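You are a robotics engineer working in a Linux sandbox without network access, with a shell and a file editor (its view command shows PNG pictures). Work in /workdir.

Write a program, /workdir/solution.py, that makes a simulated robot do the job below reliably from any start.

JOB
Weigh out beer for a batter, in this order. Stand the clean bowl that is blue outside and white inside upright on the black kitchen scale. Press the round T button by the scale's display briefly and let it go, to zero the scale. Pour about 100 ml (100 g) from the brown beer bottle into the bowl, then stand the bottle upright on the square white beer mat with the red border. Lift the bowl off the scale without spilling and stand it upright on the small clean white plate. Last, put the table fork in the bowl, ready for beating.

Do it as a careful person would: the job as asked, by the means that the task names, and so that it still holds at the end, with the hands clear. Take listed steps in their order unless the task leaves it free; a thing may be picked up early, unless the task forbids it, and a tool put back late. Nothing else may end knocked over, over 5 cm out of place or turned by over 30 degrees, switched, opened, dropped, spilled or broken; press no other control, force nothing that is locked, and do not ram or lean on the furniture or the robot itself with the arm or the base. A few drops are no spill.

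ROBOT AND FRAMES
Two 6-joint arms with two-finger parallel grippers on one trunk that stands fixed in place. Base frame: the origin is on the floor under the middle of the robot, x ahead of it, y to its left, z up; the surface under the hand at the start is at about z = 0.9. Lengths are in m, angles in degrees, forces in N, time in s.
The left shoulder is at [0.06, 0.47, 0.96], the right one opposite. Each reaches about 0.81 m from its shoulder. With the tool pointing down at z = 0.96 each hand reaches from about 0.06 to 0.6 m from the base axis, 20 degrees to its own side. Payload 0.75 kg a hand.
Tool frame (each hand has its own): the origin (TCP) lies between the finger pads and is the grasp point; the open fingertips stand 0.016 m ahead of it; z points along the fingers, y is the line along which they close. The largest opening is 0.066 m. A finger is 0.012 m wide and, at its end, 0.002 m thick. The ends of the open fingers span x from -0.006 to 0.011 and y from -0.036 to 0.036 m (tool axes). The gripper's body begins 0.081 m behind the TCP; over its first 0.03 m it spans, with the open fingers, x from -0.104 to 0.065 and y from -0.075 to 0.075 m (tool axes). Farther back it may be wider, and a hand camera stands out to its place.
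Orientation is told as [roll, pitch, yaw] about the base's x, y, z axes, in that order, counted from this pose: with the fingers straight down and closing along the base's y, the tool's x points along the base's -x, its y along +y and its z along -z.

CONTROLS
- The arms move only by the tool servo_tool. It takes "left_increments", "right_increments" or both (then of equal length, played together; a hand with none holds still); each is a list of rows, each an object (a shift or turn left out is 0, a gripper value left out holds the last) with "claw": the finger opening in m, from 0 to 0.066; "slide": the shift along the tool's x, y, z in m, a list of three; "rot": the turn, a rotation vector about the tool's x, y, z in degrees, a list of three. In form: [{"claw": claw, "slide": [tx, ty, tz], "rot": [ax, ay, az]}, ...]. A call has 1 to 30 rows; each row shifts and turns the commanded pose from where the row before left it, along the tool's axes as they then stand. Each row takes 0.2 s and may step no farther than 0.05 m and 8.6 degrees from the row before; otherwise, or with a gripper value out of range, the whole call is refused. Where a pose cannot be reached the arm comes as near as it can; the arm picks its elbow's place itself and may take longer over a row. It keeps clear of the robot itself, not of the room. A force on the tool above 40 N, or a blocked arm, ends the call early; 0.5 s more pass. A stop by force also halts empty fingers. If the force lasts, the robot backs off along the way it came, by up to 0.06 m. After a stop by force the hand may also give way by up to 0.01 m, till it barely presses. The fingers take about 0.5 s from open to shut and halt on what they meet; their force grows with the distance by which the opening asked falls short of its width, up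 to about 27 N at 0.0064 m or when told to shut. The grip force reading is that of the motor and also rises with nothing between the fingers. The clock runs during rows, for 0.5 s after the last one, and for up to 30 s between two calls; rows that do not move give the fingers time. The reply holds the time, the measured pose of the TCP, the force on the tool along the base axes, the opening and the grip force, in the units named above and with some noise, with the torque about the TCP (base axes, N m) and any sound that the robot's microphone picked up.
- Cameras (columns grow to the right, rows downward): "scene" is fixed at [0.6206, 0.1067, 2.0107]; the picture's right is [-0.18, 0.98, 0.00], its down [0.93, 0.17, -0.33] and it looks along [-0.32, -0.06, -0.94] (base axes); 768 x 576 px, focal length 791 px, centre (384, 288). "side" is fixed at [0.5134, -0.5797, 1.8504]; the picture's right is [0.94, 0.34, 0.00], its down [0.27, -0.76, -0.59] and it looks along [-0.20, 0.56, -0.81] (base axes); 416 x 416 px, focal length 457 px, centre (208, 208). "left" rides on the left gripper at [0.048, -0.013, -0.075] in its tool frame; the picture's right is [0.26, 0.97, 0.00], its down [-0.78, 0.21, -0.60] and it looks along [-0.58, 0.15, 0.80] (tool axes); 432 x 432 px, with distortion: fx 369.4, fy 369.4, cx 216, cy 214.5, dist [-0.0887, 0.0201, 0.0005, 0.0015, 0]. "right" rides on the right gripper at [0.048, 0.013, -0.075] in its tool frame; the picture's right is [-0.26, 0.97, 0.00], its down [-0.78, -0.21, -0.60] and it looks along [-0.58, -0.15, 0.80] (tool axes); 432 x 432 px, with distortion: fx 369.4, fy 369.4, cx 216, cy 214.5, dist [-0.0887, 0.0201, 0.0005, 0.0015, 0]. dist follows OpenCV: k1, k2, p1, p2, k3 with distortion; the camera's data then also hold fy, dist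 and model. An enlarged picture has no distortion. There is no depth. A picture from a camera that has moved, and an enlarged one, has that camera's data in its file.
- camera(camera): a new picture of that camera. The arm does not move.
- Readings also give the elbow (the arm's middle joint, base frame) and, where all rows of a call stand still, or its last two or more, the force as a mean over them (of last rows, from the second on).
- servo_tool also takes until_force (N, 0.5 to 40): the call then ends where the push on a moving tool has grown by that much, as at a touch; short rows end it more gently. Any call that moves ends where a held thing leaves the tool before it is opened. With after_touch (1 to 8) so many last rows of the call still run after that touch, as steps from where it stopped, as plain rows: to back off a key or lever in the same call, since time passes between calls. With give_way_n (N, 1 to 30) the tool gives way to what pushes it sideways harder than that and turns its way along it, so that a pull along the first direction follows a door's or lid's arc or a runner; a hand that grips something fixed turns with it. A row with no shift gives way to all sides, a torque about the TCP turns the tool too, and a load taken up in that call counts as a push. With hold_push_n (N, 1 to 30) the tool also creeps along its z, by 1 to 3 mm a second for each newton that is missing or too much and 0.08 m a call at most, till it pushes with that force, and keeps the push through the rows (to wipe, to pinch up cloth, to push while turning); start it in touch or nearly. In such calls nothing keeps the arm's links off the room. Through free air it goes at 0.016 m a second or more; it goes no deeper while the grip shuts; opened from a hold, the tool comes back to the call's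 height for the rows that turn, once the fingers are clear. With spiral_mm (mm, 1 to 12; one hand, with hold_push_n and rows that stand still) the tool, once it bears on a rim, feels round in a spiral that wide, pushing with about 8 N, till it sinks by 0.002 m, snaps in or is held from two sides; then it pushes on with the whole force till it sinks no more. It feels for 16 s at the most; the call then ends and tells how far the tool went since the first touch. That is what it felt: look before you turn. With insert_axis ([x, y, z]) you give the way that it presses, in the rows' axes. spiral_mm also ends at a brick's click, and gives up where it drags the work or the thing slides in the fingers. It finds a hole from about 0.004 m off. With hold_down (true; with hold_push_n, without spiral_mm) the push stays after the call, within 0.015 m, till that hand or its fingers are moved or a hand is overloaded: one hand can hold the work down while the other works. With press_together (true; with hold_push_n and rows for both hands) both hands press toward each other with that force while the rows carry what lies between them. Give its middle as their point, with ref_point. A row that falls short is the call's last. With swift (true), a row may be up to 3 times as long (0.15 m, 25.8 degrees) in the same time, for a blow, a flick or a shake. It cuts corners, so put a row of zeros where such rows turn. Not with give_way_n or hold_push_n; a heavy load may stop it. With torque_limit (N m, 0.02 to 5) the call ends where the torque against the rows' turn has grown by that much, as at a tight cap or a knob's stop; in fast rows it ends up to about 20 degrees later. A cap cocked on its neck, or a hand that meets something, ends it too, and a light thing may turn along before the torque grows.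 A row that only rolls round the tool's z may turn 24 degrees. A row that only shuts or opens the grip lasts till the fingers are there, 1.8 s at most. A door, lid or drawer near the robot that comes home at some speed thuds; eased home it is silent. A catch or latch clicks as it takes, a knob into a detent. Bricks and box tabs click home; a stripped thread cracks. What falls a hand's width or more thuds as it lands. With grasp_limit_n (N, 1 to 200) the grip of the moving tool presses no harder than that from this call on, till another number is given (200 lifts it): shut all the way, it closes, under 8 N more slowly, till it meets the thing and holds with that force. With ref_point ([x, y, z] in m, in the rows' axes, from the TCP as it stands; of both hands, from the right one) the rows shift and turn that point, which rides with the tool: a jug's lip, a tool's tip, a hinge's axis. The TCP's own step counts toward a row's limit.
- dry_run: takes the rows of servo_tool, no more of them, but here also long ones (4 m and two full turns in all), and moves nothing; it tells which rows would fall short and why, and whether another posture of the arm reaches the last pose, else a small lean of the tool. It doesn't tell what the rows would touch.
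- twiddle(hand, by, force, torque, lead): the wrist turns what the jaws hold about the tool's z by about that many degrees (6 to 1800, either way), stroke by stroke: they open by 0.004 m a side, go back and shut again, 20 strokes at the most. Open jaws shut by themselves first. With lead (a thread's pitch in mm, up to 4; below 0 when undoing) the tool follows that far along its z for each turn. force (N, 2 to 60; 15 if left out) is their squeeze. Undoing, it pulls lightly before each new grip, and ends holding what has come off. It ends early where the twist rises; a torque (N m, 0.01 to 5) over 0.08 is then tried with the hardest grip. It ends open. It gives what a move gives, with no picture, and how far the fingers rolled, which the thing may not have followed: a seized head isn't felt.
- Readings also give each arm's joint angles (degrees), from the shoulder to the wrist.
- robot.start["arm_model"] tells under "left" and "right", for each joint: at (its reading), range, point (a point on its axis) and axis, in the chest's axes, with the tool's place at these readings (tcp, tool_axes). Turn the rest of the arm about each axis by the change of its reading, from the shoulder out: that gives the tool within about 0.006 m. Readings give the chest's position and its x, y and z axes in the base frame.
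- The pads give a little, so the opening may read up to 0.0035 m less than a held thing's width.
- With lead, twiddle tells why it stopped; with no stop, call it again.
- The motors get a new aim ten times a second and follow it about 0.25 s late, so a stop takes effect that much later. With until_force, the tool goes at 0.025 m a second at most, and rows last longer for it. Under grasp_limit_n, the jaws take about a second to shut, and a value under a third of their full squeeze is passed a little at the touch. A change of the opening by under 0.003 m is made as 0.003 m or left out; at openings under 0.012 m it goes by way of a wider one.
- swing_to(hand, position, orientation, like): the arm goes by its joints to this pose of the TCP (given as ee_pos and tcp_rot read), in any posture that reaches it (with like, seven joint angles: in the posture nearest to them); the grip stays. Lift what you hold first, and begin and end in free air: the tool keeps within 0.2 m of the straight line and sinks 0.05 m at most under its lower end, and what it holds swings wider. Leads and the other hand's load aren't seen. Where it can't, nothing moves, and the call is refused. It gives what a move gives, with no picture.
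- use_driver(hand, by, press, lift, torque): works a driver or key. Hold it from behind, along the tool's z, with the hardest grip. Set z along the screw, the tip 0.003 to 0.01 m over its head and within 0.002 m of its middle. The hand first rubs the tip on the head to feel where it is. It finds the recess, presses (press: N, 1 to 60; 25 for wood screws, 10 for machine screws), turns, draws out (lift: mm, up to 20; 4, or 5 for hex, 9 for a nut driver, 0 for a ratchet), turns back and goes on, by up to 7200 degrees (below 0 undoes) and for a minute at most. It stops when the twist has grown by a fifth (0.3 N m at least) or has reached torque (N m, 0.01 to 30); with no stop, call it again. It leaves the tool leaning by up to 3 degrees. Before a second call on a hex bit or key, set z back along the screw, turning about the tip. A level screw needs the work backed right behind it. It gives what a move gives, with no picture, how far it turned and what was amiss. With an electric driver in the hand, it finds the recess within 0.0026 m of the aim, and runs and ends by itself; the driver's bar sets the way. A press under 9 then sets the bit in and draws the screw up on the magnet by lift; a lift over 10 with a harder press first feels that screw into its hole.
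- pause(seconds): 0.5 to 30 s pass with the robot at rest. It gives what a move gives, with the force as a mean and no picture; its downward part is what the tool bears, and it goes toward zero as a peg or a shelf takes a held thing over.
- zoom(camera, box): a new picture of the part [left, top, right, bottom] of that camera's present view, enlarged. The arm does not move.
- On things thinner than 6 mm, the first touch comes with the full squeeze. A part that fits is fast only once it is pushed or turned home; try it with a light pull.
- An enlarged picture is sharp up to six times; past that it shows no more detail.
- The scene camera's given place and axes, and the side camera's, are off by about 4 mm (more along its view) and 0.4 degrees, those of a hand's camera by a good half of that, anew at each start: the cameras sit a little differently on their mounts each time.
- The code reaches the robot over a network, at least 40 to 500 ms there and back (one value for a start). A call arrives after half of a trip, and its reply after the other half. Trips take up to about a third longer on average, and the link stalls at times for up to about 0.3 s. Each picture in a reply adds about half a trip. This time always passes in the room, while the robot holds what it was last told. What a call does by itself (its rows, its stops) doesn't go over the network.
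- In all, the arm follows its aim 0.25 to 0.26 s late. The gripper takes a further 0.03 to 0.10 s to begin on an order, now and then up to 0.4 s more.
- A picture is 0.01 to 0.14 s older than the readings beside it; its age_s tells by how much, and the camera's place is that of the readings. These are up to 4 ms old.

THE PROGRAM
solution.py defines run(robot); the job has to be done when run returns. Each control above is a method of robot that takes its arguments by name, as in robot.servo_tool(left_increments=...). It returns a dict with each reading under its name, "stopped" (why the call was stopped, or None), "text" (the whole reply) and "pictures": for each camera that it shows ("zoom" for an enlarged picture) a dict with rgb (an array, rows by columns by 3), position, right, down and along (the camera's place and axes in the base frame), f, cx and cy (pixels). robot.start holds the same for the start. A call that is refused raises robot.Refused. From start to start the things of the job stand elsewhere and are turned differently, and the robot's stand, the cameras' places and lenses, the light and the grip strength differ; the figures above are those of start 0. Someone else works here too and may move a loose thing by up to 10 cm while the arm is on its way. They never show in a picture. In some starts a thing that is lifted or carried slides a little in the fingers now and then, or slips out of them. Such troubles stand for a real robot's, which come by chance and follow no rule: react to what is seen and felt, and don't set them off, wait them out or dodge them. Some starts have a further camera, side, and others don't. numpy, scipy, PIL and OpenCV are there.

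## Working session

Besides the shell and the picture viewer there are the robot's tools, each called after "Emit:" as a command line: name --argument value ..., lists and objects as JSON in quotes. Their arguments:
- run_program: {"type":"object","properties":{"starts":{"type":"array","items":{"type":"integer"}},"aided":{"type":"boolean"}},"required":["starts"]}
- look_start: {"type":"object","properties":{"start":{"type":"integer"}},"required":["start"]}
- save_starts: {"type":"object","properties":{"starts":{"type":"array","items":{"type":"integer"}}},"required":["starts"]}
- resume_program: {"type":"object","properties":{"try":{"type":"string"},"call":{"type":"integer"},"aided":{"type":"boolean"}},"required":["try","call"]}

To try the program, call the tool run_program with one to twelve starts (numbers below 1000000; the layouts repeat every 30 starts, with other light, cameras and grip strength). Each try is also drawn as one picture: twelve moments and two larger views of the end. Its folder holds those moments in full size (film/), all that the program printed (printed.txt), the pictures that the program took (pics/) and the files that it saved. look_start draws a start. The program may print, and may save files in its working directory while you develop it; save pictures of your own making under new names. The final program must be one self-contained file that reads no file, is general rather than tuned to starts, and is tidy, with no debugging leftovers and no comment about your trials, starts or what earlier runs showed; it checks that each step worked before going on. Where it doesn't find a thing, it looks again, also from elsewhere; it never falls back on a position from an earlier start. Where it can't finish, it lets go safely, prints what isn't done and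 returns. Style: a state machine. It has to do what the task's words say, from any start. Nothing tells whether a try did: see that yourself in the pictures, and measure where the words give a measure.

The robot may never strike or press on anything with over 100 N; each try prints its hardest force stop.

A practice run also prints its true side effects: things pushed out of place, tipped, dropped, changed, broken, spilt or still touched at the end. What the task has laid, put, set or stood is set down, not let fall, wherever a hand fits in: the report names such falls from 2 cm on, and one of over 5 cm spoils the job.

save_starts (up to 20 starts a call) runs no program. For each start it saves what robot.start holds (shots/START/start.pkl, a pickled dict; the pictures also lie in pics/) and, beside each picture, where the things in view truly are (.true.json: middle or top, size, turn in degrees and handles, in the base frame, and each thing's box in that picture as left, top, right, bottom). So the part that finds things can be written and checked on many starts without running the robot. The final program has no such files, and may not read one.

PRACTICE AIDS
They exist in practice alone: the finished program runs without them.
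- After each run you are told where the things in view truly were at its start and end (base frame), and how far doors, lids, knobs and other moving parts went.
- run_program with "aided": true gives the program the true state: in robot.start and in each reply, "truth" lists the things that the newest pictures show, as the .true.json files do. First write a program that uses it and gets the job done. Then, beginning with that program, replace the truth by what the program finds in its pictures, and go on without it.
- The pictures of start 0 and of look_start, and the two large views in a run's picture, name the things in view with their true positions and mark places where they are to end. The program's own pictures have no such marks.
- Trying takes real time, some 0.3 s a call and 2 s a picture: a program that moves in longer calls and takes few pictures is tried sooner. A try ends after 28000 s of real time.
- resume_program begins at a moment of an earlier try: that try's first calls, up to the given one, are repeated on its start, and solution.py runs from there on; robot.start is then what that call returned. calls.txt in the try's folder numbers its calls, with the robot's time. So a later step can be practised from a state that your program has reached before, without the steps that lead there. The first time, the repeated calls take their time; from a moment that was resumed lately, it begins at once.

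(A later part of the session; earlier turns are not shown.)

```bash
cd /workdir; cat src/p1_base.py src/p2_arm.py
```

```text
"""Weigh out beer for a batter: bowl on the scale, tare, pour, bottle on the mat, bowl on the plate, fork in."""
import copy
from itertools import product

import cv2
import numpy as np
from scipy.ndimage import map_coordinates
from scipy.spatial.transform import Rotation

# ---------------------------------------------------------------- geometry

DEG = np.pi / 180
UP = np.array([0.0, 0.0, 1.0])
TOOL_DOWN = np.diag([-1.0, 1.0, -1.0])


def rot_axis(angle, axis):
    """Rotation matrices about a coordinate axis, for any array of angles."""
    angle = np.asarray(angle, float)
    i, j = (axis + 1) % 3, (axis + 2) % 3
    out = np.zeros(angle.shape + (3, 3))
    out[..., axis, axis] = 1
    out[..., i, i] = out[..., j, j] = np.cos(angle)
    out[..., j, i] = np.sin(angle)
    out[..., i, j] = -np.sin(angle)
    return out


def rot_x(angle):
    return rot_axis(angle, 0)


def rot_y(angle):
    return rot_axis(angle, 1)


def rot_z(angle):
    return rot_axis(angle, 2)


def rot_exp(vector):
    return Rotation.from_rotvec(np.reshape(vector, (-1, 3))).as_matrix().reshape(np.shape(vector) + (3,))


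def rot_log(matrix):
    return Rotation.from_matrix(np.reshape(matrix, (-1, 3, 3))).as_rotvec().reshape(np.shape(matrix)[:-1])


def turned(matrix, vector):
    return (matrix @ np.asarray(vector, float)[..., None])[..., 0]


def placed(pose, points):
    """Points given in a pose's own axes, for any array of poses."""
    return points @ np.swapaxes(pose[0], -1, -2) + pose[1][..., None, :]


def compose(first, second):
    return first[0] @ second[0], first[1] + turned(first[0], second[1])


def invert(pose):
    back = np.swapaxes(pose[0], -1, -2)
    return back, -turned(back, pose[1])


def heading(angle):
    angle = np.asarray(angle, float)
    return np.stack([np.cos(angle), np.sin(angle), np.zeros_like(angle)], -1)


def bearing(vector):
    return np.arctan2(vector[..., 1], vector[..., 0])


def wrap(angle):
    return (angle + np.pi) % (2 * np.pi) - np.pi


def norm(vector):
    return np.linalg.norm(vector, axis=-1)


def unit(vector):
    vector = np.asarray(vector, float)
    return vector / (norm(vector)[..., None] + 1e-12)


def at_height(point, z):
    return np.array([point[0], point[1], z])


def grid(*axes):
    return np.stack(np.meshgrid(*axes, indexing="ij"), -1).reshape(-1, len(axes))


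def between(start, end, share):
    """Poses on the straight way between two poses."""
    share = np.asarray(share, float)[:, None]
    return start[0] @ rot_exp(share * rot_log(start[0].T @ end[0])), start[1] + (end[1] - start[1]) * share


def smooth(t):
    t = np.clip(t, 0, 1)
    return t * t * (3 - 2 * t)


def eased(count):
    return smooth(np.arange(1, count + 1) / count)


# ---------------------------------------------------------------- arm kinematics

UPPER_ARM = np.array([0.06, 0.0, 0.3])
FOREARM = 0.3
WRIST_TO_TCP = 0.2
JOINT_LOW = np.array([-175, -104, 2, -175, -105, -175]) * DEG
JOINT_HIGH = np.array([175, 70, 178, 175, 126, 175]) * DEG
REAL_JOINTS = [0, 1, 3, 4, 5, 6]
OPEN = 0.066
FINGERTIP = np.array([0.0025, 0.0, 0.016])
FINGER_BALLS, HAND_BALLS = 8, 21


def chain(shoulder, q):
    """Tool axes, TCP, elbow and wrist for any array of joint angles."""
    waist = rot_z(q[..., 0])
    elbow = shoulder + waist @ rot_y(q[..., 1]) @ UPPER_ARM
    fore = waist @ rot_y(q[..., 1] + q[..., 2])
    wrist = elbow + fore[..., 2] * FOREARM
    rot = fore @ rot_z(q[..., 3]) @ rot_y(q[..., 4]) @ rot_z(q[..., 5])
    return rot, wrist + rot[..., 2] * WRIST_TO_TCP, elbow, wrist


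def solve_joints(shoulder, rot, pos):
    """Joint angles with the elbow up and the wrist bent forward, for any array of poses; NaN where out of reach."""
    reach = pos - rot[..., 2] * WRIST_TO_TCP - shoulder
    span, upper = norm(reach), norm(UPPER_ARM)
    waist = np.arctan2(reach[..., 1], reach[..., 0])
    lean = np.arctan2(norm(reach[..., :2]), reach[..., 2])
    with np.errstate(invalid="ignore"):
        lift = lean - np.arccos((upper ** 2 + span ** 2 - FOREARM ** 2) / (2 * upper * span))
        fore = lean + np.arccos((FOREARM ** 2 + span ** 2 - upper ** 2) / (2 * FOREARM * span))
    lift = lift - np.arctan2(UPPER_ARM[0], UPPER_ARM[2])
    rest = np.swapaxes(rot_z(waist) @ rot_y(fore), -1, -2) @ rot
    return np.stack([waist, lift, fore - lift, np.arctan2(rest[..., 1, 2], rest[..., 0, 2]),
                     np.arccos(np.clip(rest[..., 2, 2], -1, 1)), np.arctan2(rest[..., 2, 1], -rest[..., 2, 0])], -1)


def hand_balls(opening):
    """The hand as balls in tool axes (x, y, z, radius), the fingers first."""
    fingers = [(x, side * (opening / 2 + out), z, radius) for side in (-1, 1) for x, out, z, radius in (
        (0.002, 0.001, 0.009, 0.007), (0.0, 0.003, -0.008, 0.009), (-0.002, 0.006, -0.027, 0.013),
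        (-0.004, 0.009, -0.052, 0.02))]
    rail = [(x, y, -0.097, 0.022) for x in (-0.018, 0.018) for y in (-0.058, -0.02, 0.02, 0.058)]
    return np.array(fingers + rail + [(0.046, 0, -0.088, 0.028), (-0.045, 0, -0.115, 0.028), (-0.082, 0, -0.103, 0.03),
                                      (0, 0, -0.135, 0.042), (0, 0, -0.17, 0.04)])


def arm_balls(shoulder, q, opening):
    """Centres and radii of the balls that make up hand, forearm and upper arm, for any array of joint angles."""
    rot, pos, elbow, wrist = chain(shoulder, q)
    hand, share = hand_balls(opening), np.linspace(0, 1, 6)[:, None]
    fore = wrist[..., None, :] + share * (elbow - wrist)[..., None, :]
    upper = elbow[..., None, :] + share[1:] * (shoulder - elbow)[..., None, :]
    return (np.concatenate([placed((rot, pos), hand[:, :3]), fore, upper], -2),
            np.r_[hand[:, 3], 0.042, 0.036, 0.04, 0.036, 0.036, 0.05, 0.05, 0.045, 0.045, 0.06, 0.075])


def finger_corners(opening, side):
    """Corners of a block round one finger, in tool axes."""
    return np.array([(x, side * (opening / 2 + y), z) for z, xs, ys in (
        (0.018, (-0.008, 0.013), (-0.002, 0.005)), (-0.045, (-0.034, 0.016), (-0.002, 0.024))) for x in xs for y in ys])


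def heft(q, mass):
    """What the shoulder bears, in kg m, from the arm's own weight and a held mass."""
    rot, pos, elbow, wrist = chain(np.zeros(3), q)
    return ((0.85 * elbow + 0.46 * wrist + 0.96 * (pos - 0.09 * rot[..., 2]) + mass * pos) * heading(q[..., 0])).sum(-1)


def strain(q):
    """Cost of a path of postures (last two axes: step, joint); infinite if the arm cannot follow it."""
    with np.errstate(invalid="ignore"):
        margin = np.minimum(q - JOINT_LOW, JOINT_HIGH - q).min((-1, -2)) / DEG
        bent = q[..., 4].min(-1) / DEG
        elbow = q[..., 2].min(-1) / DEG
        jump = np.abs(np.diff(q, axis=-2)).max((-1, -2), initial=0) / DEG
        cost = (np.maximum(25 - margin, 0) / 12) ** 2 + (np.maximum(32 - bent, 0) / 10) ** 2 \
            + (np.maximum(60 - elbow, 0) / 16) ** 2
        return np.where((margin > 5) & (bent > 6) & (elbow > 27) & (jump < 60), cost, np.inf)


# ---------------------------------------------------------------- arm control

NUDGE = 1e-5
NUDGES = np.vstack([np.zeros(6), NUDGE * np.eye(6)])
# How far the joints give: for each metre of lever, for each kilogram at that lever, and before they overcome friction.
OWN_SAG = np.array([0, 2.7, 1.35, 2.5, 3.0, 0]) * DEG
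LOAD_SAG = np.array([0, 3.0, 1.1, 7.0, 5.0, 0]) * DEG
DRAG = np.array([0.15, 0.16, 0.22, 0.18, 0.22, 0.27]) * DEG
DRAG_UNDER_WEIGHT = np.array([0, 1.75, 0.58, 0, 0, 0]) * DEG
SLACK = 0.06 * DEG


class Trouble(Exception):
    """A step did not go as planned."""


class Arm:
    """One arm, moved along true joint paths.

    The motors' readings differ from the true angles by offsets that the world model estimates. The soft joints rest
    behind their command, which therefore leads by a share for weight, one for friction and a trim that is learnt.
    """

    def __init__(self, link, world, name):
        self.link, self.world, self.name = link, world, name
        model = link.robot.start["arm_model"][name]
        self.shoulder = np.add(model["point"][1], link.readings["chest position"])
        self.side = np.sign(self.shoulder[1])
        mirror = np.sign(model["axis"][0][2])
        self.signs = np.array([mirror, 1, 1, mirror, 1, mirror])
        self.burden = 0.0
        self.rebase(self.read_joints(), lost=True)

    def rebase(self, aim, lost):
        """The robot has set its command anew."""
        self.aim, self.target, self.lost_aim = aim, self.read_joints(), lost
        self.senses, self.trim = np.zeros(6), np.zeros(6)

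    def reading(self, key):
        return self.link.readings[f"{self.name}_{key}"]

    def read_pose(self):
        rot = Rotation.from_euler("xyz", self.reading("tcp_rot"), degrees=True).as_matrix() @ TOOL_DOWN
        return rot, np.array(self.reading("ee_pos"), float)

    def read_joints(self):
        """The joint readings, refined with the finer reading of the tool's pose."""
        q = np.array(self.reading("joint angles"), float)[REAL_JOINTS] * self.signs * DEG
        rot, pos = self.read_pose()
        rots, places = self.forward(q + NUDGES)
        miss = np.hstack([pos - places, 0.3 * rot_log(rot @ np.swapaxes(rots, 1, 2))])
        slope = (miss[0] - miss[1:]).T / NUDGE
        return q + np.linalg.solve(slope.T @ slope + 0.002 * np.eye(6), slope.T @ miss[0])

    def forward(self, q):
        return chain(self.shoulder, q)[:2]

    def inverse(self, rot, pos):
        return solve_joints(self.shoulder, rot, pos)

    def offsets(self):
        return self.world.value(self.name + " joints")

    def joints(self):
        return self.read_joints() + self.offsets()

    def pose(self):
        return self.forward(self.joints())

    def wanted(self):
        return self.target + self.offsets()

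    def goal(self):
        return self.forward(self.wanted())

    def width(self):
        return self.reading("width")

    def lead(self, q, senses, burden):
        """How far the command has to run ahead of a posture, with the joints going these ways and this mass held."""
        rots, places = self.forward(q + NUDGES)
        hand, load = ((heights[1:] - heights[0]) / NUDGE for heights in (places[:, 2] - 0.1 * rots[:, 2, 2], places[:, 2]))
        return OWN_SAG * hand + LOAD_SAG * burden * load + senses * (DRAG + DRAG_UNDER_WEIGHT * np.abs(hand))

    def rows(self, aims):
        rot, pos = self.forward(np.vstack([self.aim, aims]))
        back = np.swapaxes(rot[:-1], 1, 2)
        return turned(back, np.diff(pos, axis=0)), rot_log(back @ rot[1:]) / DEG

    def command(self, aims, claw=None, **options):
        """Play commanded joint angles, a row each if that is not too long. Returns why it ended early, or None."""
        slides, turns = self.rows(aims)
        counts = np.ceil(np.maximum(norm(slides) / 0.048, norm(turns) / 8.3) + 1e-9).astype(int)
        aims = np.vstack([np.linspace(first, last, count + 1)[1:]
                          for first, last, count in zip([self.aim, *aims], aims, counts)])
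        for first in range(0, len(aims), 30):
            part = aims[first:first + 30]
            rows = [{"slide": slide.tolist(), "rot": turn.tolist()} for slide, turn in zip(*self.rows(part))]
            if claw is not None:
                rows[0]["claw"] = float(claw)
            reply = self.link.call("servo_tool", **{self.name + "_increments": rows}, **options)
            self.aim = part[-1]
            why = reply["stopped"] or next((reply[key] for key in reply if "out of reach" in key), None)
            if why:
                self.rebase(self.read_joints(), lost=True)
                return why
        return None

    def follow(self, path, burden=None, trim=None, **options):
        """Follow true joint angles, and change over to another held mass or trim on the way."""
        if not np.isfinite(path).all():
            raise Trouble(f"the {self.name} arm cannot reach there")
        aims, shares = [], np.diff(np.r_[0, eased(len(path))])
        more_burden = 0 if burden is None else burden - self.burden
        more_trim = 0 if trim is None else trim - self.trim
        for target, share in zip(path - self.offsets(), shares):
            self.senses = np.clip(self.senses + np.clip((target - self.target) / SLACK, -1, 1), -1, 1)
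            self.target, self.burden, self.trim = target, self.burden + share * more_burden, self.trim + share * more_trim
            aims.append(target + self.lead(target, self.senses, self.burden) + self.trim)
        return self.command(np.array(aims), **options)

    def line(self, rot, pos, pace=0.04, turn=7.0, least=1):
        """Joint path of a straight move that starts and ends softly; pace and turn are the most for one row."""
        start = self.goal()
        count = 1.5 * max(norm(pos - start[1]) / pace, norm(rot_log(start[0].T @ rot)) / DEG / turn)
        return self.inverse(*between(start, (rot, pos), eased(max(int(np.ceil(count)), least))))

    def move(self, rot, pos, pace=0.04, turn=7.0, least=2, **options):
        return self.follow(self.line(rot, pos, pace, turn, least), **options)

    def shift(self, step, **options):
        rot, pos = self.goal()
        return self.move(rot, pos + step, **options)

    def settle(self, tolerance=0.002, tries=3, weights=np.eye(3)):
        """Trim the command until the tool rests where it is wanted; weights says which directions count."""
        for _ in range(tries):
            (rot, pos), (goal_rot, goal_pos) = self.pose(), self.goal()
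            if norm(weights @ (goal_pos - pos)) < tolerance and norm(rot_log(goal_rot @ rot.T)) < 6 * tolerance:
                return
            miss = np.clip(self.wanted() - self.joints(), -5 * DEG, 5 * DEG)
            turning = (miss * self.senses < 0) & (np.abs(miss) > SLACK)
            self.senses = np.where(turning, 0.7 * np.sign(miss), self.senses)
            self.follow(np.tile(self.wanted(), (2 + int(norm(goal_pos - pos) / 0.008), 1)), trim=self.trim + miss)

    def relax(self):
        """Command the posture in which the arm is, without a load, so that it does not jump when it lets go."""
        self.target, self.burden, self.senses, self.trim = self.read_joints(), 0.0, np.zeros(6), np.zeros(6)
        aim = self.target + self.lead(self.target, 0, 0)
        return self.command(self.aim + eased(2)[:, None] * (aim - self.aim))

    def grip(self, opening, rows=1, **options):
        return self.command(np.tile(self.aim, (rows, 1)), claw=opening, **options)

    def swing(self, q):
        """Go by the joints to these true angles, with an empty hand."""
        target = q - self.offsets()
        aim = target + self.lead(target, np.sign(target - self.target) * (np.abs(target - self.target) > DEG), 0)
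        rot, pos = self.forward(aim)
        angles = Rotation.from_matrix(rot @ TOOL_DOWN).as_euler("xyz", degrees=True)
        reply = self.link.call("swing_to", hand=self.name, position=pos.tolist(), orientation=angles.tolist(),
                               like=np.insert(aim * self.signs / DEG, 2, 0.0).tolist())
        if reply["stopped"] or np.abs(self.read_joints() - aim).max() > 25 * DEG:
            self.rebase(self.read_joints(), lost=True)
            raise Trouble(f"the {self.name} arm did not get where it was sent")
        self.rebase(aim, lost=False)


class Link:
    """The robot with its newest readings."""

    def __init__(self, robot):
        self.robot = robot
        self.readings = robot.start

    def call(self, control, **arguments):
        reply = getattr(self.robot, control)(**arguments)
        if "left_ee_pos" in reply:
            self.readings = reply
        return reply

    def wait(self, seconds):
        self.call("pause", seconds=seconds)

    def now(self):
        return self.readings["time_s"]
```

```bash
cd /workdir; cat src/p3_things.py src/p5_display.py src/p5b_fork.py
```

```text
# ---------------------------------------------------------------- the things and how they look

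COUNTER = 0.9
RED, GREEN, BLUE = np.eye(3, dtype=np.float32)


def ring(radius, height, count, first=0.0, last=2 * np.pi):
    """Edge points of a level circle, each with its tangent and the way to its bright, inner side."""
    out = heading(first + (last - first) * (np.arange(count) + 0.5) / count)
    return np.stack([radius * out + height * UP, np.cross(UP, out), -out], 1)


def frame(centre, half, count, part, inward=1):
    """Edge points on the middle part of the sides of a level rectangle, bright inside or outside."""
    return np.array([(centre + (out + share * np.cross(UP, out)) * (*half, 0), np.cross(UP, out), -inward * out)
                     for out in heading(np.arange(4) * np.pi / 2) for share in np.linspace(-part, part, count)])


class Thing:
    """A thing of the job. Its own origin lies under its middle."""

    channel = RED
    full_contrast = 0.25
    yaws = np.zeros(1)
    is_tall = False
    has_edges = True
    stands_on_things = False
    floor, seat, seat_radius, seat_margin = 0.0, np.zeros(3), 0.0, 0.0
    least_score = 0.7
    least_share = 0.55
    # For things that are carried: the fingers' openings that tell of a slide, each with the height they are then at.
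    slipping = np.zeros((1, 2))
    grip_height, held_width = 0.0, (0.0, OPEN)

    def __init__(self):
        self.holder = None
        self.grip_pose = self.grip_width = None
        self.last_stand = None
        self.regrips = 0

    def is_held(self, width):
        return self.held_width[0] < width < self.held_width[1]

    def has_tipped(self):
        """Whether it has prised the fingers apart since they gripped it."""
        return self.holder.width() > self.grip_width + 0.003

    def felt_height(self, width):
        """How far above its foot the thing is held at least, by the opening of the fingers."""
        return np.interp(width, *self.slipping.T, right=0)

    def posts(self):
        """Upright cylinders (x, y, radius, top) that hold the thing, in its own axes."""
        return [(0, 0, self.radius, self.height)]

    def edges(self, eye):
        """Edges seen from an eye that is given in the thing's own axes."""
        raise NotImplementedError

    def contrasts(self):
        """Pairs of a bright and a dark point by which the thing is searched for."""
        points, _, bright = np.moveaxis(self.edges(UP), 1, 0)
        return np.stack([points + 0.003 * bright, points - 0.003 * bright], 1)

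    def tints(self, red, green, blue):
        """How well each pixel's colour suits the bright and the dark points of those pairs."""
        return np.ones_like(red), np.ones_like(red)

    def candidates(self, places, eye):
        """The poses (x, y, yaw) to try at these places."""
        return np.c_[np.repeat(places, len(self.yaws), 0), np.tile(self.yaws, len(places))]


class Plate(Thing):
    name, radius, height = "plate", 0.0997, 0.0203
    floor, seat, seat_radius, seat_margin = 0.006, 0.006 * UP, 0.07, 0.02

    def edges(self, eye):
        return ring(self.radius, self.height, 72)


class Bowl(Thing):
    name, radius, height, mass = "bowl", 0.0734, 0.0685, 0.333
    is_tall = stands_on_things = True
    profile = np.array([(0.0, 0.034), (0.015, 0.048), (0.04, 0.066), (0.0685, 0.076)])
    balls = np.vstack([np.c_[ring(0.052, 0.04, 8)[:, 0], np.full(8, 0.028)], (0, 0, 0.03, 0.04)])
    wall_lean, grip_height, opening, held_width = 25 * DEG, 0.0486, 0.042, (0.002, 0.022)
    slipping = np.array([(0.003, 0.08), (0.007, 0.068)])
    standoffs, run_in = np.array([(0, 0, -0.07), (0, 0, -0.04)]), 0.04
    play = np.array([2, 2, 0]) * DEG

    def edges(self, eye):
        return ring(self.radius, self.height, 72 if norm(eye) > 0.2 else 240)

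    def grasp(self, side, flip, pitch):
        """The tool's pose, from the bowl's foot, for a pinch across the rim on that side."""
        return (rot_z(side) @ rot_y(self.wall_lean) @ rot_z(flip * np.pi / 2) @ TOOL_DOWN @ rot_y(pitch),
                0.0637 * heading(side) + self.grip_height * UP)


class Mat(Thing):
    name, radius, height, channel, full_contrast = "mat", 0.06, 0.002, GREEN, 0.15
    floor, seat, seat_radius, seat_margin = 0.002, 0.002 * UP, 0.05, 0.016
    yaws = np.arange(0, 90, 7.5) * DEG

    def edges(self, eye):
        return np.vstack([frame(self.height * UP, (half, half), 7, 0.72, inward)
                          for half, inward in ((0.047, 1), (0.0415, -1), (0.0362, 1))])

    def contrasts(self):
        return np.stack([frame(self.height * UP, (half, half), 7, 0.75)[:, 0] for half in (0.031, 0.039)], 1)

    def tints(self, red, green, blue):
        return np.ones_like(red), np.interp(red / np.maximum(green, blue), (1.08, 1.25), (0, 1))


class Scale(Thing):
    name, radius, height, channel, full_contrast = "scale", 0.125, 0.018, GREEN, 0.45
    yaws = np.arange(-48, 49, 8) * DEG
    display, display_half = np.array([-0.086, 0.0, 0.0185]), np.array([0.012, 0.03])
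    button = np.array([-0.086, -0.055, 0.021])
    floor, seat, seat_radius, seat_margin = 0.018, np.array([0.018, 0.0, 0.018]), 0.085, 0.018

    def posts(self):
        return [(x, y, 0.06, self.height) for x in (-0.06, 0.0, 0.06) for y in (-0.035, 0.035)]

    def edges(self, eye):
        return frame(self.display, self.display_half, 12, 0.85)

    def contrasts(self):
        lit = frame(self.display, self.display_half - 0.003, 6, 0.8)[:, 0]
        return np.vstack([np.stack([lit, frame(self.display, self.display_half + gap, 6, 0.8)[:, 0]], 1)
                          for gap in (0.0035, 0.009)])

    def tints(self, red, green, blue):
        return np.interp(green, (0.35, 0.55), (0, 1)) * np.interp(green / red, (0.95, 0.99), (0, 1)), np.ones_like(red)


class Bottle(Thing):
    name, radius, height, mass = "bottle", 0.0295, 0.207, 0.42
    is_tall = stands_on_things = True
    channel, full_contrast, least_share, least_score = BLUE, 0.5, 0.4, 0.6
    profile = np.array([(0.0, 0.0295), (0.109, 0.0295), (0.118, 0.0285), (0.124, 0.0266), (0.13, 0.0234),
                        (0.136, 0.02), (0.143, 0.0182), (0.155, 0.0171), (0.183, 0.0134), (0.207, 0.0128)])
    collar = 0.1545, 0.187
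    balls = np.array([(0, 0, height, radius) for height, radius in (
        (0.022, 0.034), (0.06, 0.032), (0.1, 0.032), (0.14, 0.022), (0.17, 0.018), (0.196, 0.016))])
    grip_height, opening, held_width = 0.088, OPEN, (0.018, 0.063)
    slipping = np.array([(0.024, 0.19), (0.032, 0.15), (0.044, 0.13), (0.051, 0.121)])
    standoffs, run_in = np.array([(0, 0, -0.11), (0, 0, -0.06), (0, 0, -0.03)]), 0.03
    play = np.array([0, 3, 0]) * DEG

    def posts(self):
        return [(0, 0, self.radius, 0.13), (0, 0, 0.018, self.height)]

    def grasp(self, side, pitch):
        """The tool's pose, from the bottle's foot, for a grip round the body that points that way."""
        return rot_z(side) @ rot_y(pitch - np.pi / 2) @ TOOL_DOWN, self.grip_height * UP - 0.005 * heading(side)

    def radius_at(self, height):
        return np.interp(height, *self.profile.T)

    def edges(self, eye):
        facing, rise = bearing(eye), np.arctan2(eye[2] - 0.12, norm(eye[:2]))

        def band(height, count, spread, bright):
            points = ring(self.radius_at(height), height, count, facing - spread, facing + spread)
            points[:, 2] = bright * UP + 0.5 * points[:, 2] * (bright > 0)
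            return points

        parts = [band(self.collar[0], 14, 1.1, 1)]
        if rise < 60 * DEG:
            parts.append(band(self.collar[1], 8, 0.9, -1))
        if rise < 35 * DEG:
            heights = np.r_[np.linspace(0.03, 0.108, 14), np.linspace(0.11, 0.152, 18), np.linspace(0.186, 0.2, 3)]
            radii = self.radius_at(heights)
            slopes = (self.radius_at(heights + 0.002) - self.radius_at(heights - 0.002)) / 0.004
            grazing = (radii + slopes * (eye[2] - heights)) / norm(eye[:2])
            for side in (-1, 1):
                out = heading(facing + side * np.arccos(np.clip(grazing, -1, 1)))
                outline = np.stack([radii[:, None] * out + heights[:, None] * UP, UP + slopes[:, None] * out, out], 1)
                parts.append(outline[np.abs(grazing) < 0.8])
        return np.vstack(parts)

    def contrasts(self):
        label = ring(0.0163, 0.166, 9, -1.5, 1.5)[:, 0]
        glass = (ring(radius, height, 9, -1.5, 1.5)[:, 0] for radius, height in (
            (0.022, 0.133), (0.0275, 0.12), (0.005, 0.202)))
        return np.vstack([np.stack([label, dark], 1) for dark in glass])

    def tints(self, red, green, blue):
        return np.interp(green / red, (0.98, 1.06), (0, 1)), np.interp(red / green, (0.95, 1.1), (0.3, 1))

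    def candidates(self, places, eye):
        return np.c_[places, bearing(eye[:2] - places)]


class Fork(Thing):
    """Its x runs toward the tines."""

    name, radius, height, mass = "fork", 0.1, 0.014, 0.03
    has_edges = False
    yaws = np.arange(0, 180, 3) * DEG
    least_score = 0.32
    # Along the fork: place, half width and height, in millimetres.
    profile = np.array([(-102, 0, 2), (-100, 4.5, 2), (-96, 7.5, 2), (-88, 9, 2.5), (-75, 8.5, 4), (-60, 7.3, 6.3),
                        (-40, 5.8, 9.3), (-20, 4.5, 11.5), (0, 3.3, 11.8), (10, 3, 10.8), (20, 3.8, 8.5), (25, 6.5, 7),
                        (30, 10.5, 5.3), (35, 12.5, 4), (45, 13.2, 2.5), (60, 12.5, 3), (80, 10.3, 7.5),
                        (101, 7.5, 13.5)]) / 1000
    balls = np.array([(x, 0, 0.008, 0.013) for x in np.linspace(-0.093, 0.093, 7)])
    opening, held_width = 0.027, (0.002, 0.0095)
    standoffs, run_in = np.array([(0.09, 0, -0.11), (0.08, 0, -0.05)]), 0.035
    slope_in_bowl = 26 * DEG

    def __init__(self):
        super().__init__()
        self.fallen = False

    def posts(self):
        return []

    def top(self, x, y, upside_down):
        """Points at the height of the fork's top, from places in millimetres."""
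        z = np.interp(x / 1000, self.profile[:, 0], self.profile[:, 2])
        return np.stack([x / 1000, y / 1000, self.height + 0.001 - z if upside_down else z], -1)

    def looks(self, upside_down):
        """Its lines as points with tangents, part by part; then points on the tines, and smooth points round them."""
        def line(first, last, count, breadth):
            x = np.linspace(first, last, count)[:, None] + (0, -1, 1)
            points = self.top(x, breadth * np.interp(x, *self.profile.T[:2] * 1000), upside_down)
            return np.stack([points[:, 0], unit(points[:, 2] - points[:, 1])], 1)

        lines = [line(*part, side) for part in ((-88, 5, 10), (23, 33, 5)) for side in (-1, 1)]
        lines.append(np.vstack([line(-101.3, -96, 4, side) for side in (-1, 1)]))
        lines.append(np.vstack([line(56, 96, 4, breadth) for breadth in np.linspace(-0.95, 0.95, 6)]))
        plain = np.vstack([grid([38, 43], [-2, 2]), grid([115], [-6, 6]), grid([-88, -78], [0]), grid([65, 85], [-22, 22])])
        return lines, self.top(*grid([62, 76, 90], [-7, 0, 7]).T, upside_down), self.top(*plain.T, upside_down)

    def grasp(self, flip, pitch):
        """The tool's pose, in the fork's axes, for a pinch across the neck; after a fall that may lie flat on the counter."""
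        rot = rot_y(pitch) @ rot_z((1 - flip) * np.pi / 2) @ TOOL_DOWN
        lift = (-0.001 if self.fallen else 0.001) + 0.007 * np.abs(np.sin(pitch))
        return rot, lift * UP + (0.003, 0, 0) - rot @ FINGERTIP

    def lying_in_bowl(self, way):
        """Its pose, from the bowl's foot, with the tines low at the far wall and the handle just over the rim."""
        return rot_z(way) @ rot_y(self.slope_in_bowl), 0.061 * UP - 0.054 * heading(way)

# ---------------------------------------------------------------- the scale's display

GLYPH_ART = """\
   .+..   |   ...    |   .++.   |   ...    |     ...  | ........ |   .++.   |......... |   .++.   |   .+.    |  +##+.+#+|
 .#####+  |  +###.   | .#####+  | .#####+  |    +###  |.#######+ |  +#####  |######### | +######  | +#####.  | ###++###+|
 ###++##. | +####.   |.###++##+ | ###+###+ |   .####  |.##.....  | +##++##+ |.+++++### |.##+..##+ |.##+.###. |.##+  .##+|
.##.  ##+ |.#+.##.   |.##.  ### |.##   ### |   +####  |.##       |.##.  ... |      ##. |+##   ### |+##   ##+ |+##    ##+|
+##   +## |   .##.   |      +## |      +#+ |  .#++##  |.##       |.##       |     +#+  |+##   ##+ |##+   +## |+##    ##+|
+##   +## |   .##.   |     .##+ |     .##. |  ## +##  |.##+###+  |+##.+++.  |    .##   | ##+..##. |##+   +## |+##    ##+|
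+##   .## |   .##.   |    .###  |   +###.  | +#. .##  |+#######+ |+#######. |    ##+   |  #####.  |+##. .### |+##    ##+|
+##   .## |   .##.   |   .###.  |   +###+  |.#+  .##  |.++.  ### |+##+ .### |   .##    | ###++##. | ######## |.##+  +##+|
+##   +## |   .##.   |  .##+    |      ##+ |##.  +##. |      .##.|+##   .## |   ##+    |+##   +## | .+##++## | +#######+|
.##   +## |   .##.   | .##+     |      .## |#########+|      .##.|+##   .## |  .##.    |##+   .##.|      +#+ |  +##+ ##+|
.##.  ##+ |   .##.   |.##+      |+##   +## |+++++###+.|+#+   +## |.##.  +## |  +##     |###   +## |.++   ##+ |       ##+|
 +##++##. | .++###+. |+###+++++ |.###++##+ |     .##  |.##+.+##+ | ###.+##+ |  +##     |+##+..##+ |.##+.###  | +#+  .##.|
  #####.  |.########.|+######## | .#####+  |     .##  | +#####+  |  #####+  |  ##+     | +######  | +#####.  | +######+ |
   ...    | ........ | ........ |   ....   |      ..  |   ...    |   ....   |  ..      |   ....   |   ...    |  .++++.  |"""
GLYPHS = [cv2.GaussianBlur(cv2.resize(np.float32([[" .+#".index(mark) for mark in line.split("|")[index]]
                                                  for line in GLYPH_ART.split("\n")]), (20, 28)), (0, 0), 0.7)
          for index in range(11)]
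DIGIT_WIDTH = 0.556


def read_display(view, scale_pose):
    """The grams on the display, or None if they cannot be read for sure. The text is centred and shrinks to fit."""
    image = view.rgb @ GREEN
    cell = grid(np.arange(36) - 17.5, np.arange(28) - 13.5) * DIGIT_WIDTH / 20

    def likeness(across, down, size):
        flat = (cell + (down, across)) * size - (0.0022, 0)
        ink = -sample(image, view.project(placed(scale_pose, Scale.display - np.c_[flat, np.zeros(len(flat))])))
        return np.array([cv2.matchTemplate(ink.reshape(36, 28), glyph, cv2.TM_CCOEFF_NORMED).max() for glyph in GLYPHS])

    readings = []
    for count in (1, 2, 3):
        width = DIGIT_WIDTH * count + 0.889
        size = min(0.021, 0.051 / width)
        digits = np.array([likeness((k + 0.5) * DIGIT_WIDTH - width / 2, 0, size)[:10] for k in range(count)])
        ranked = np.sort(digits)
        fit = min(ranked[:, -1].min(), likeness(width / 2 - 0.305, 0.19, size)[10])
        if fit > 0.8 and (ranked[:, -1] - ranked[:, -2]).min() > 0.02:
            readings.append((fit, int("".join(map(str, digits.argmax(1))))))
    return max(readings)[1] if readings else None


# ---------------------------------------------------------------- the fork, which mirrors its surroundings

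class Lines:
    """The lines in a picture, whichever of their sides is the bright one, and how busy it is with fine detail."""

    def __init__(self, view, point):
        self.view = view
        self.pixels_per_metre = view.focal[0] / norm(point - view.pose[1])
        grey = np.log(view.rgb.mean(-1) + 12)
        fine = self.blurred(grey, 0.0002)
        slope = cv2.Sobel(fine, -1, 1, 0) + 1j * cv2.Sobel(fine, -1, 0, 1)
        self.field = -slope ** 2 / (np.abs(slope) ** 2 + (2.5 * np.median(np.abs(slope))) ** 2 + 1e-6)
        self.busy = self.blurred(np.abs(self.blurred(grey, 0.0003) - self.blurred(grey, 0.0008)), 0.0018) + 1e-5

    def blurred(self, image, width):
        if np.iscomplexobj(image):
            return self.blurred(image.real, width) + 1j * self.blurred(image.imag, width)
        return cv2.GaussianBlur(image, (0, 0), width * self.pixels_per_metre)

    def at(self, image, pixels):
        column, row = np.moveaxis(np.clip(np.round(pixels), 0, self.view.size - 1).astype(int), -1, 0)
        return image[row, column] * self.view.within(pixels)

    def along(self, field, points, ways):
        """How clearly lines run along these ways at these points, from 0 to 1."""
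        pixels = self.view.project(points)
        found = self.at(field, pixels) * (unit(self.view.project(points + 0.001 * ways) - pixels) @ (1, -1j)) ** 2
        return np.abs(found) * np.maximum(found.real / (np.abs(found) + 1e-9), 0) ** 6

    def scores(self, field, looks, pose, tines_count):
        """How much like the fork the picture is at each pose, from 0 to 1."""
        lines, tines, plain = looks
        found = np.log(0.08 + np.array([self.along(field, placed(pose, line[:, 0]), placed((pose[0], 0 * pose[1]), line[:, 1])).mean(1)
                                        for line in lines]))
        if not tines_count:
            return np.exp(np.average(found[:-1], 0, (3, 3, 2, 2, 2)))
        tines, plain = (self.at(self.busy, self.view.project(placed(pose, points))) for points in (tines, plain))
        ratio = np.sort(tines)[:, 1] / (np.median(plain, 1) + 1e-5)
        return np.exp(np.average(found, 0, (3, 3, 2, 2, 2, 4))) * ratio / (ratio + 2)

    def guesses(self, fork, low, high):
        """Poses (x, y, yaw) that put the tines on the busiest places within a rectangle, along the lines there."""
        places = grid(*(np.arange(a, b, 0.003) for a, b in zip(low, high)), [COUNTER + 0.007])
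        size = int(0.011 * self.pixels_per_metre)
        busy = self.at(cv2.erode(self.busy, np.ones((size, size))), self.view.project(places))
        places, field = places[np.argsort(-busy)[:1200]], self.blurred(self.field, 0.006)
        yaws = fork.yaws[np.argmax([self.along(field, places, heading(yaw)) for yaw in fork.yaws], 0)]
        yaws = (yaws[:, None] + np.array([-4, -2, 0, 2, 4, 176, 178, 180, 182, 184]) * DEG).ravel()
        return np.c_[(np.repeat(places, 10, 0) - 0.076 * heading(yaws))[:, :2], yaws]

    def best_pose(self, looks, poses, height=COUNTER, slope=0.0, tines_count=True):
        """The score of the best pose (x, y, yaw) near any of these, and that pose."""
        for width, keep, step in ((0.0016, 30, 0.002), (0.001, 10, 0.001), (0.0007, 4, 0.0005), (0.0007, 1, 0)):
            pose = rot_z(poses[:, 2]) @ rot_y(slope), np.c_[poses[:, :2], np.full(len(poses), height)]
            scores = self.scores(self.blurred(self.field, width), looks, pose, tines_count)
            best = poses[np.argsort(-scores)[:keep]]
            poses = (best[:, None] + grid(*[[0, -2, -1, 1, 2]] * 3) * (step, step, 10 * step)).reshape(-1, 3)
        return scores.max(), best[0]
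```

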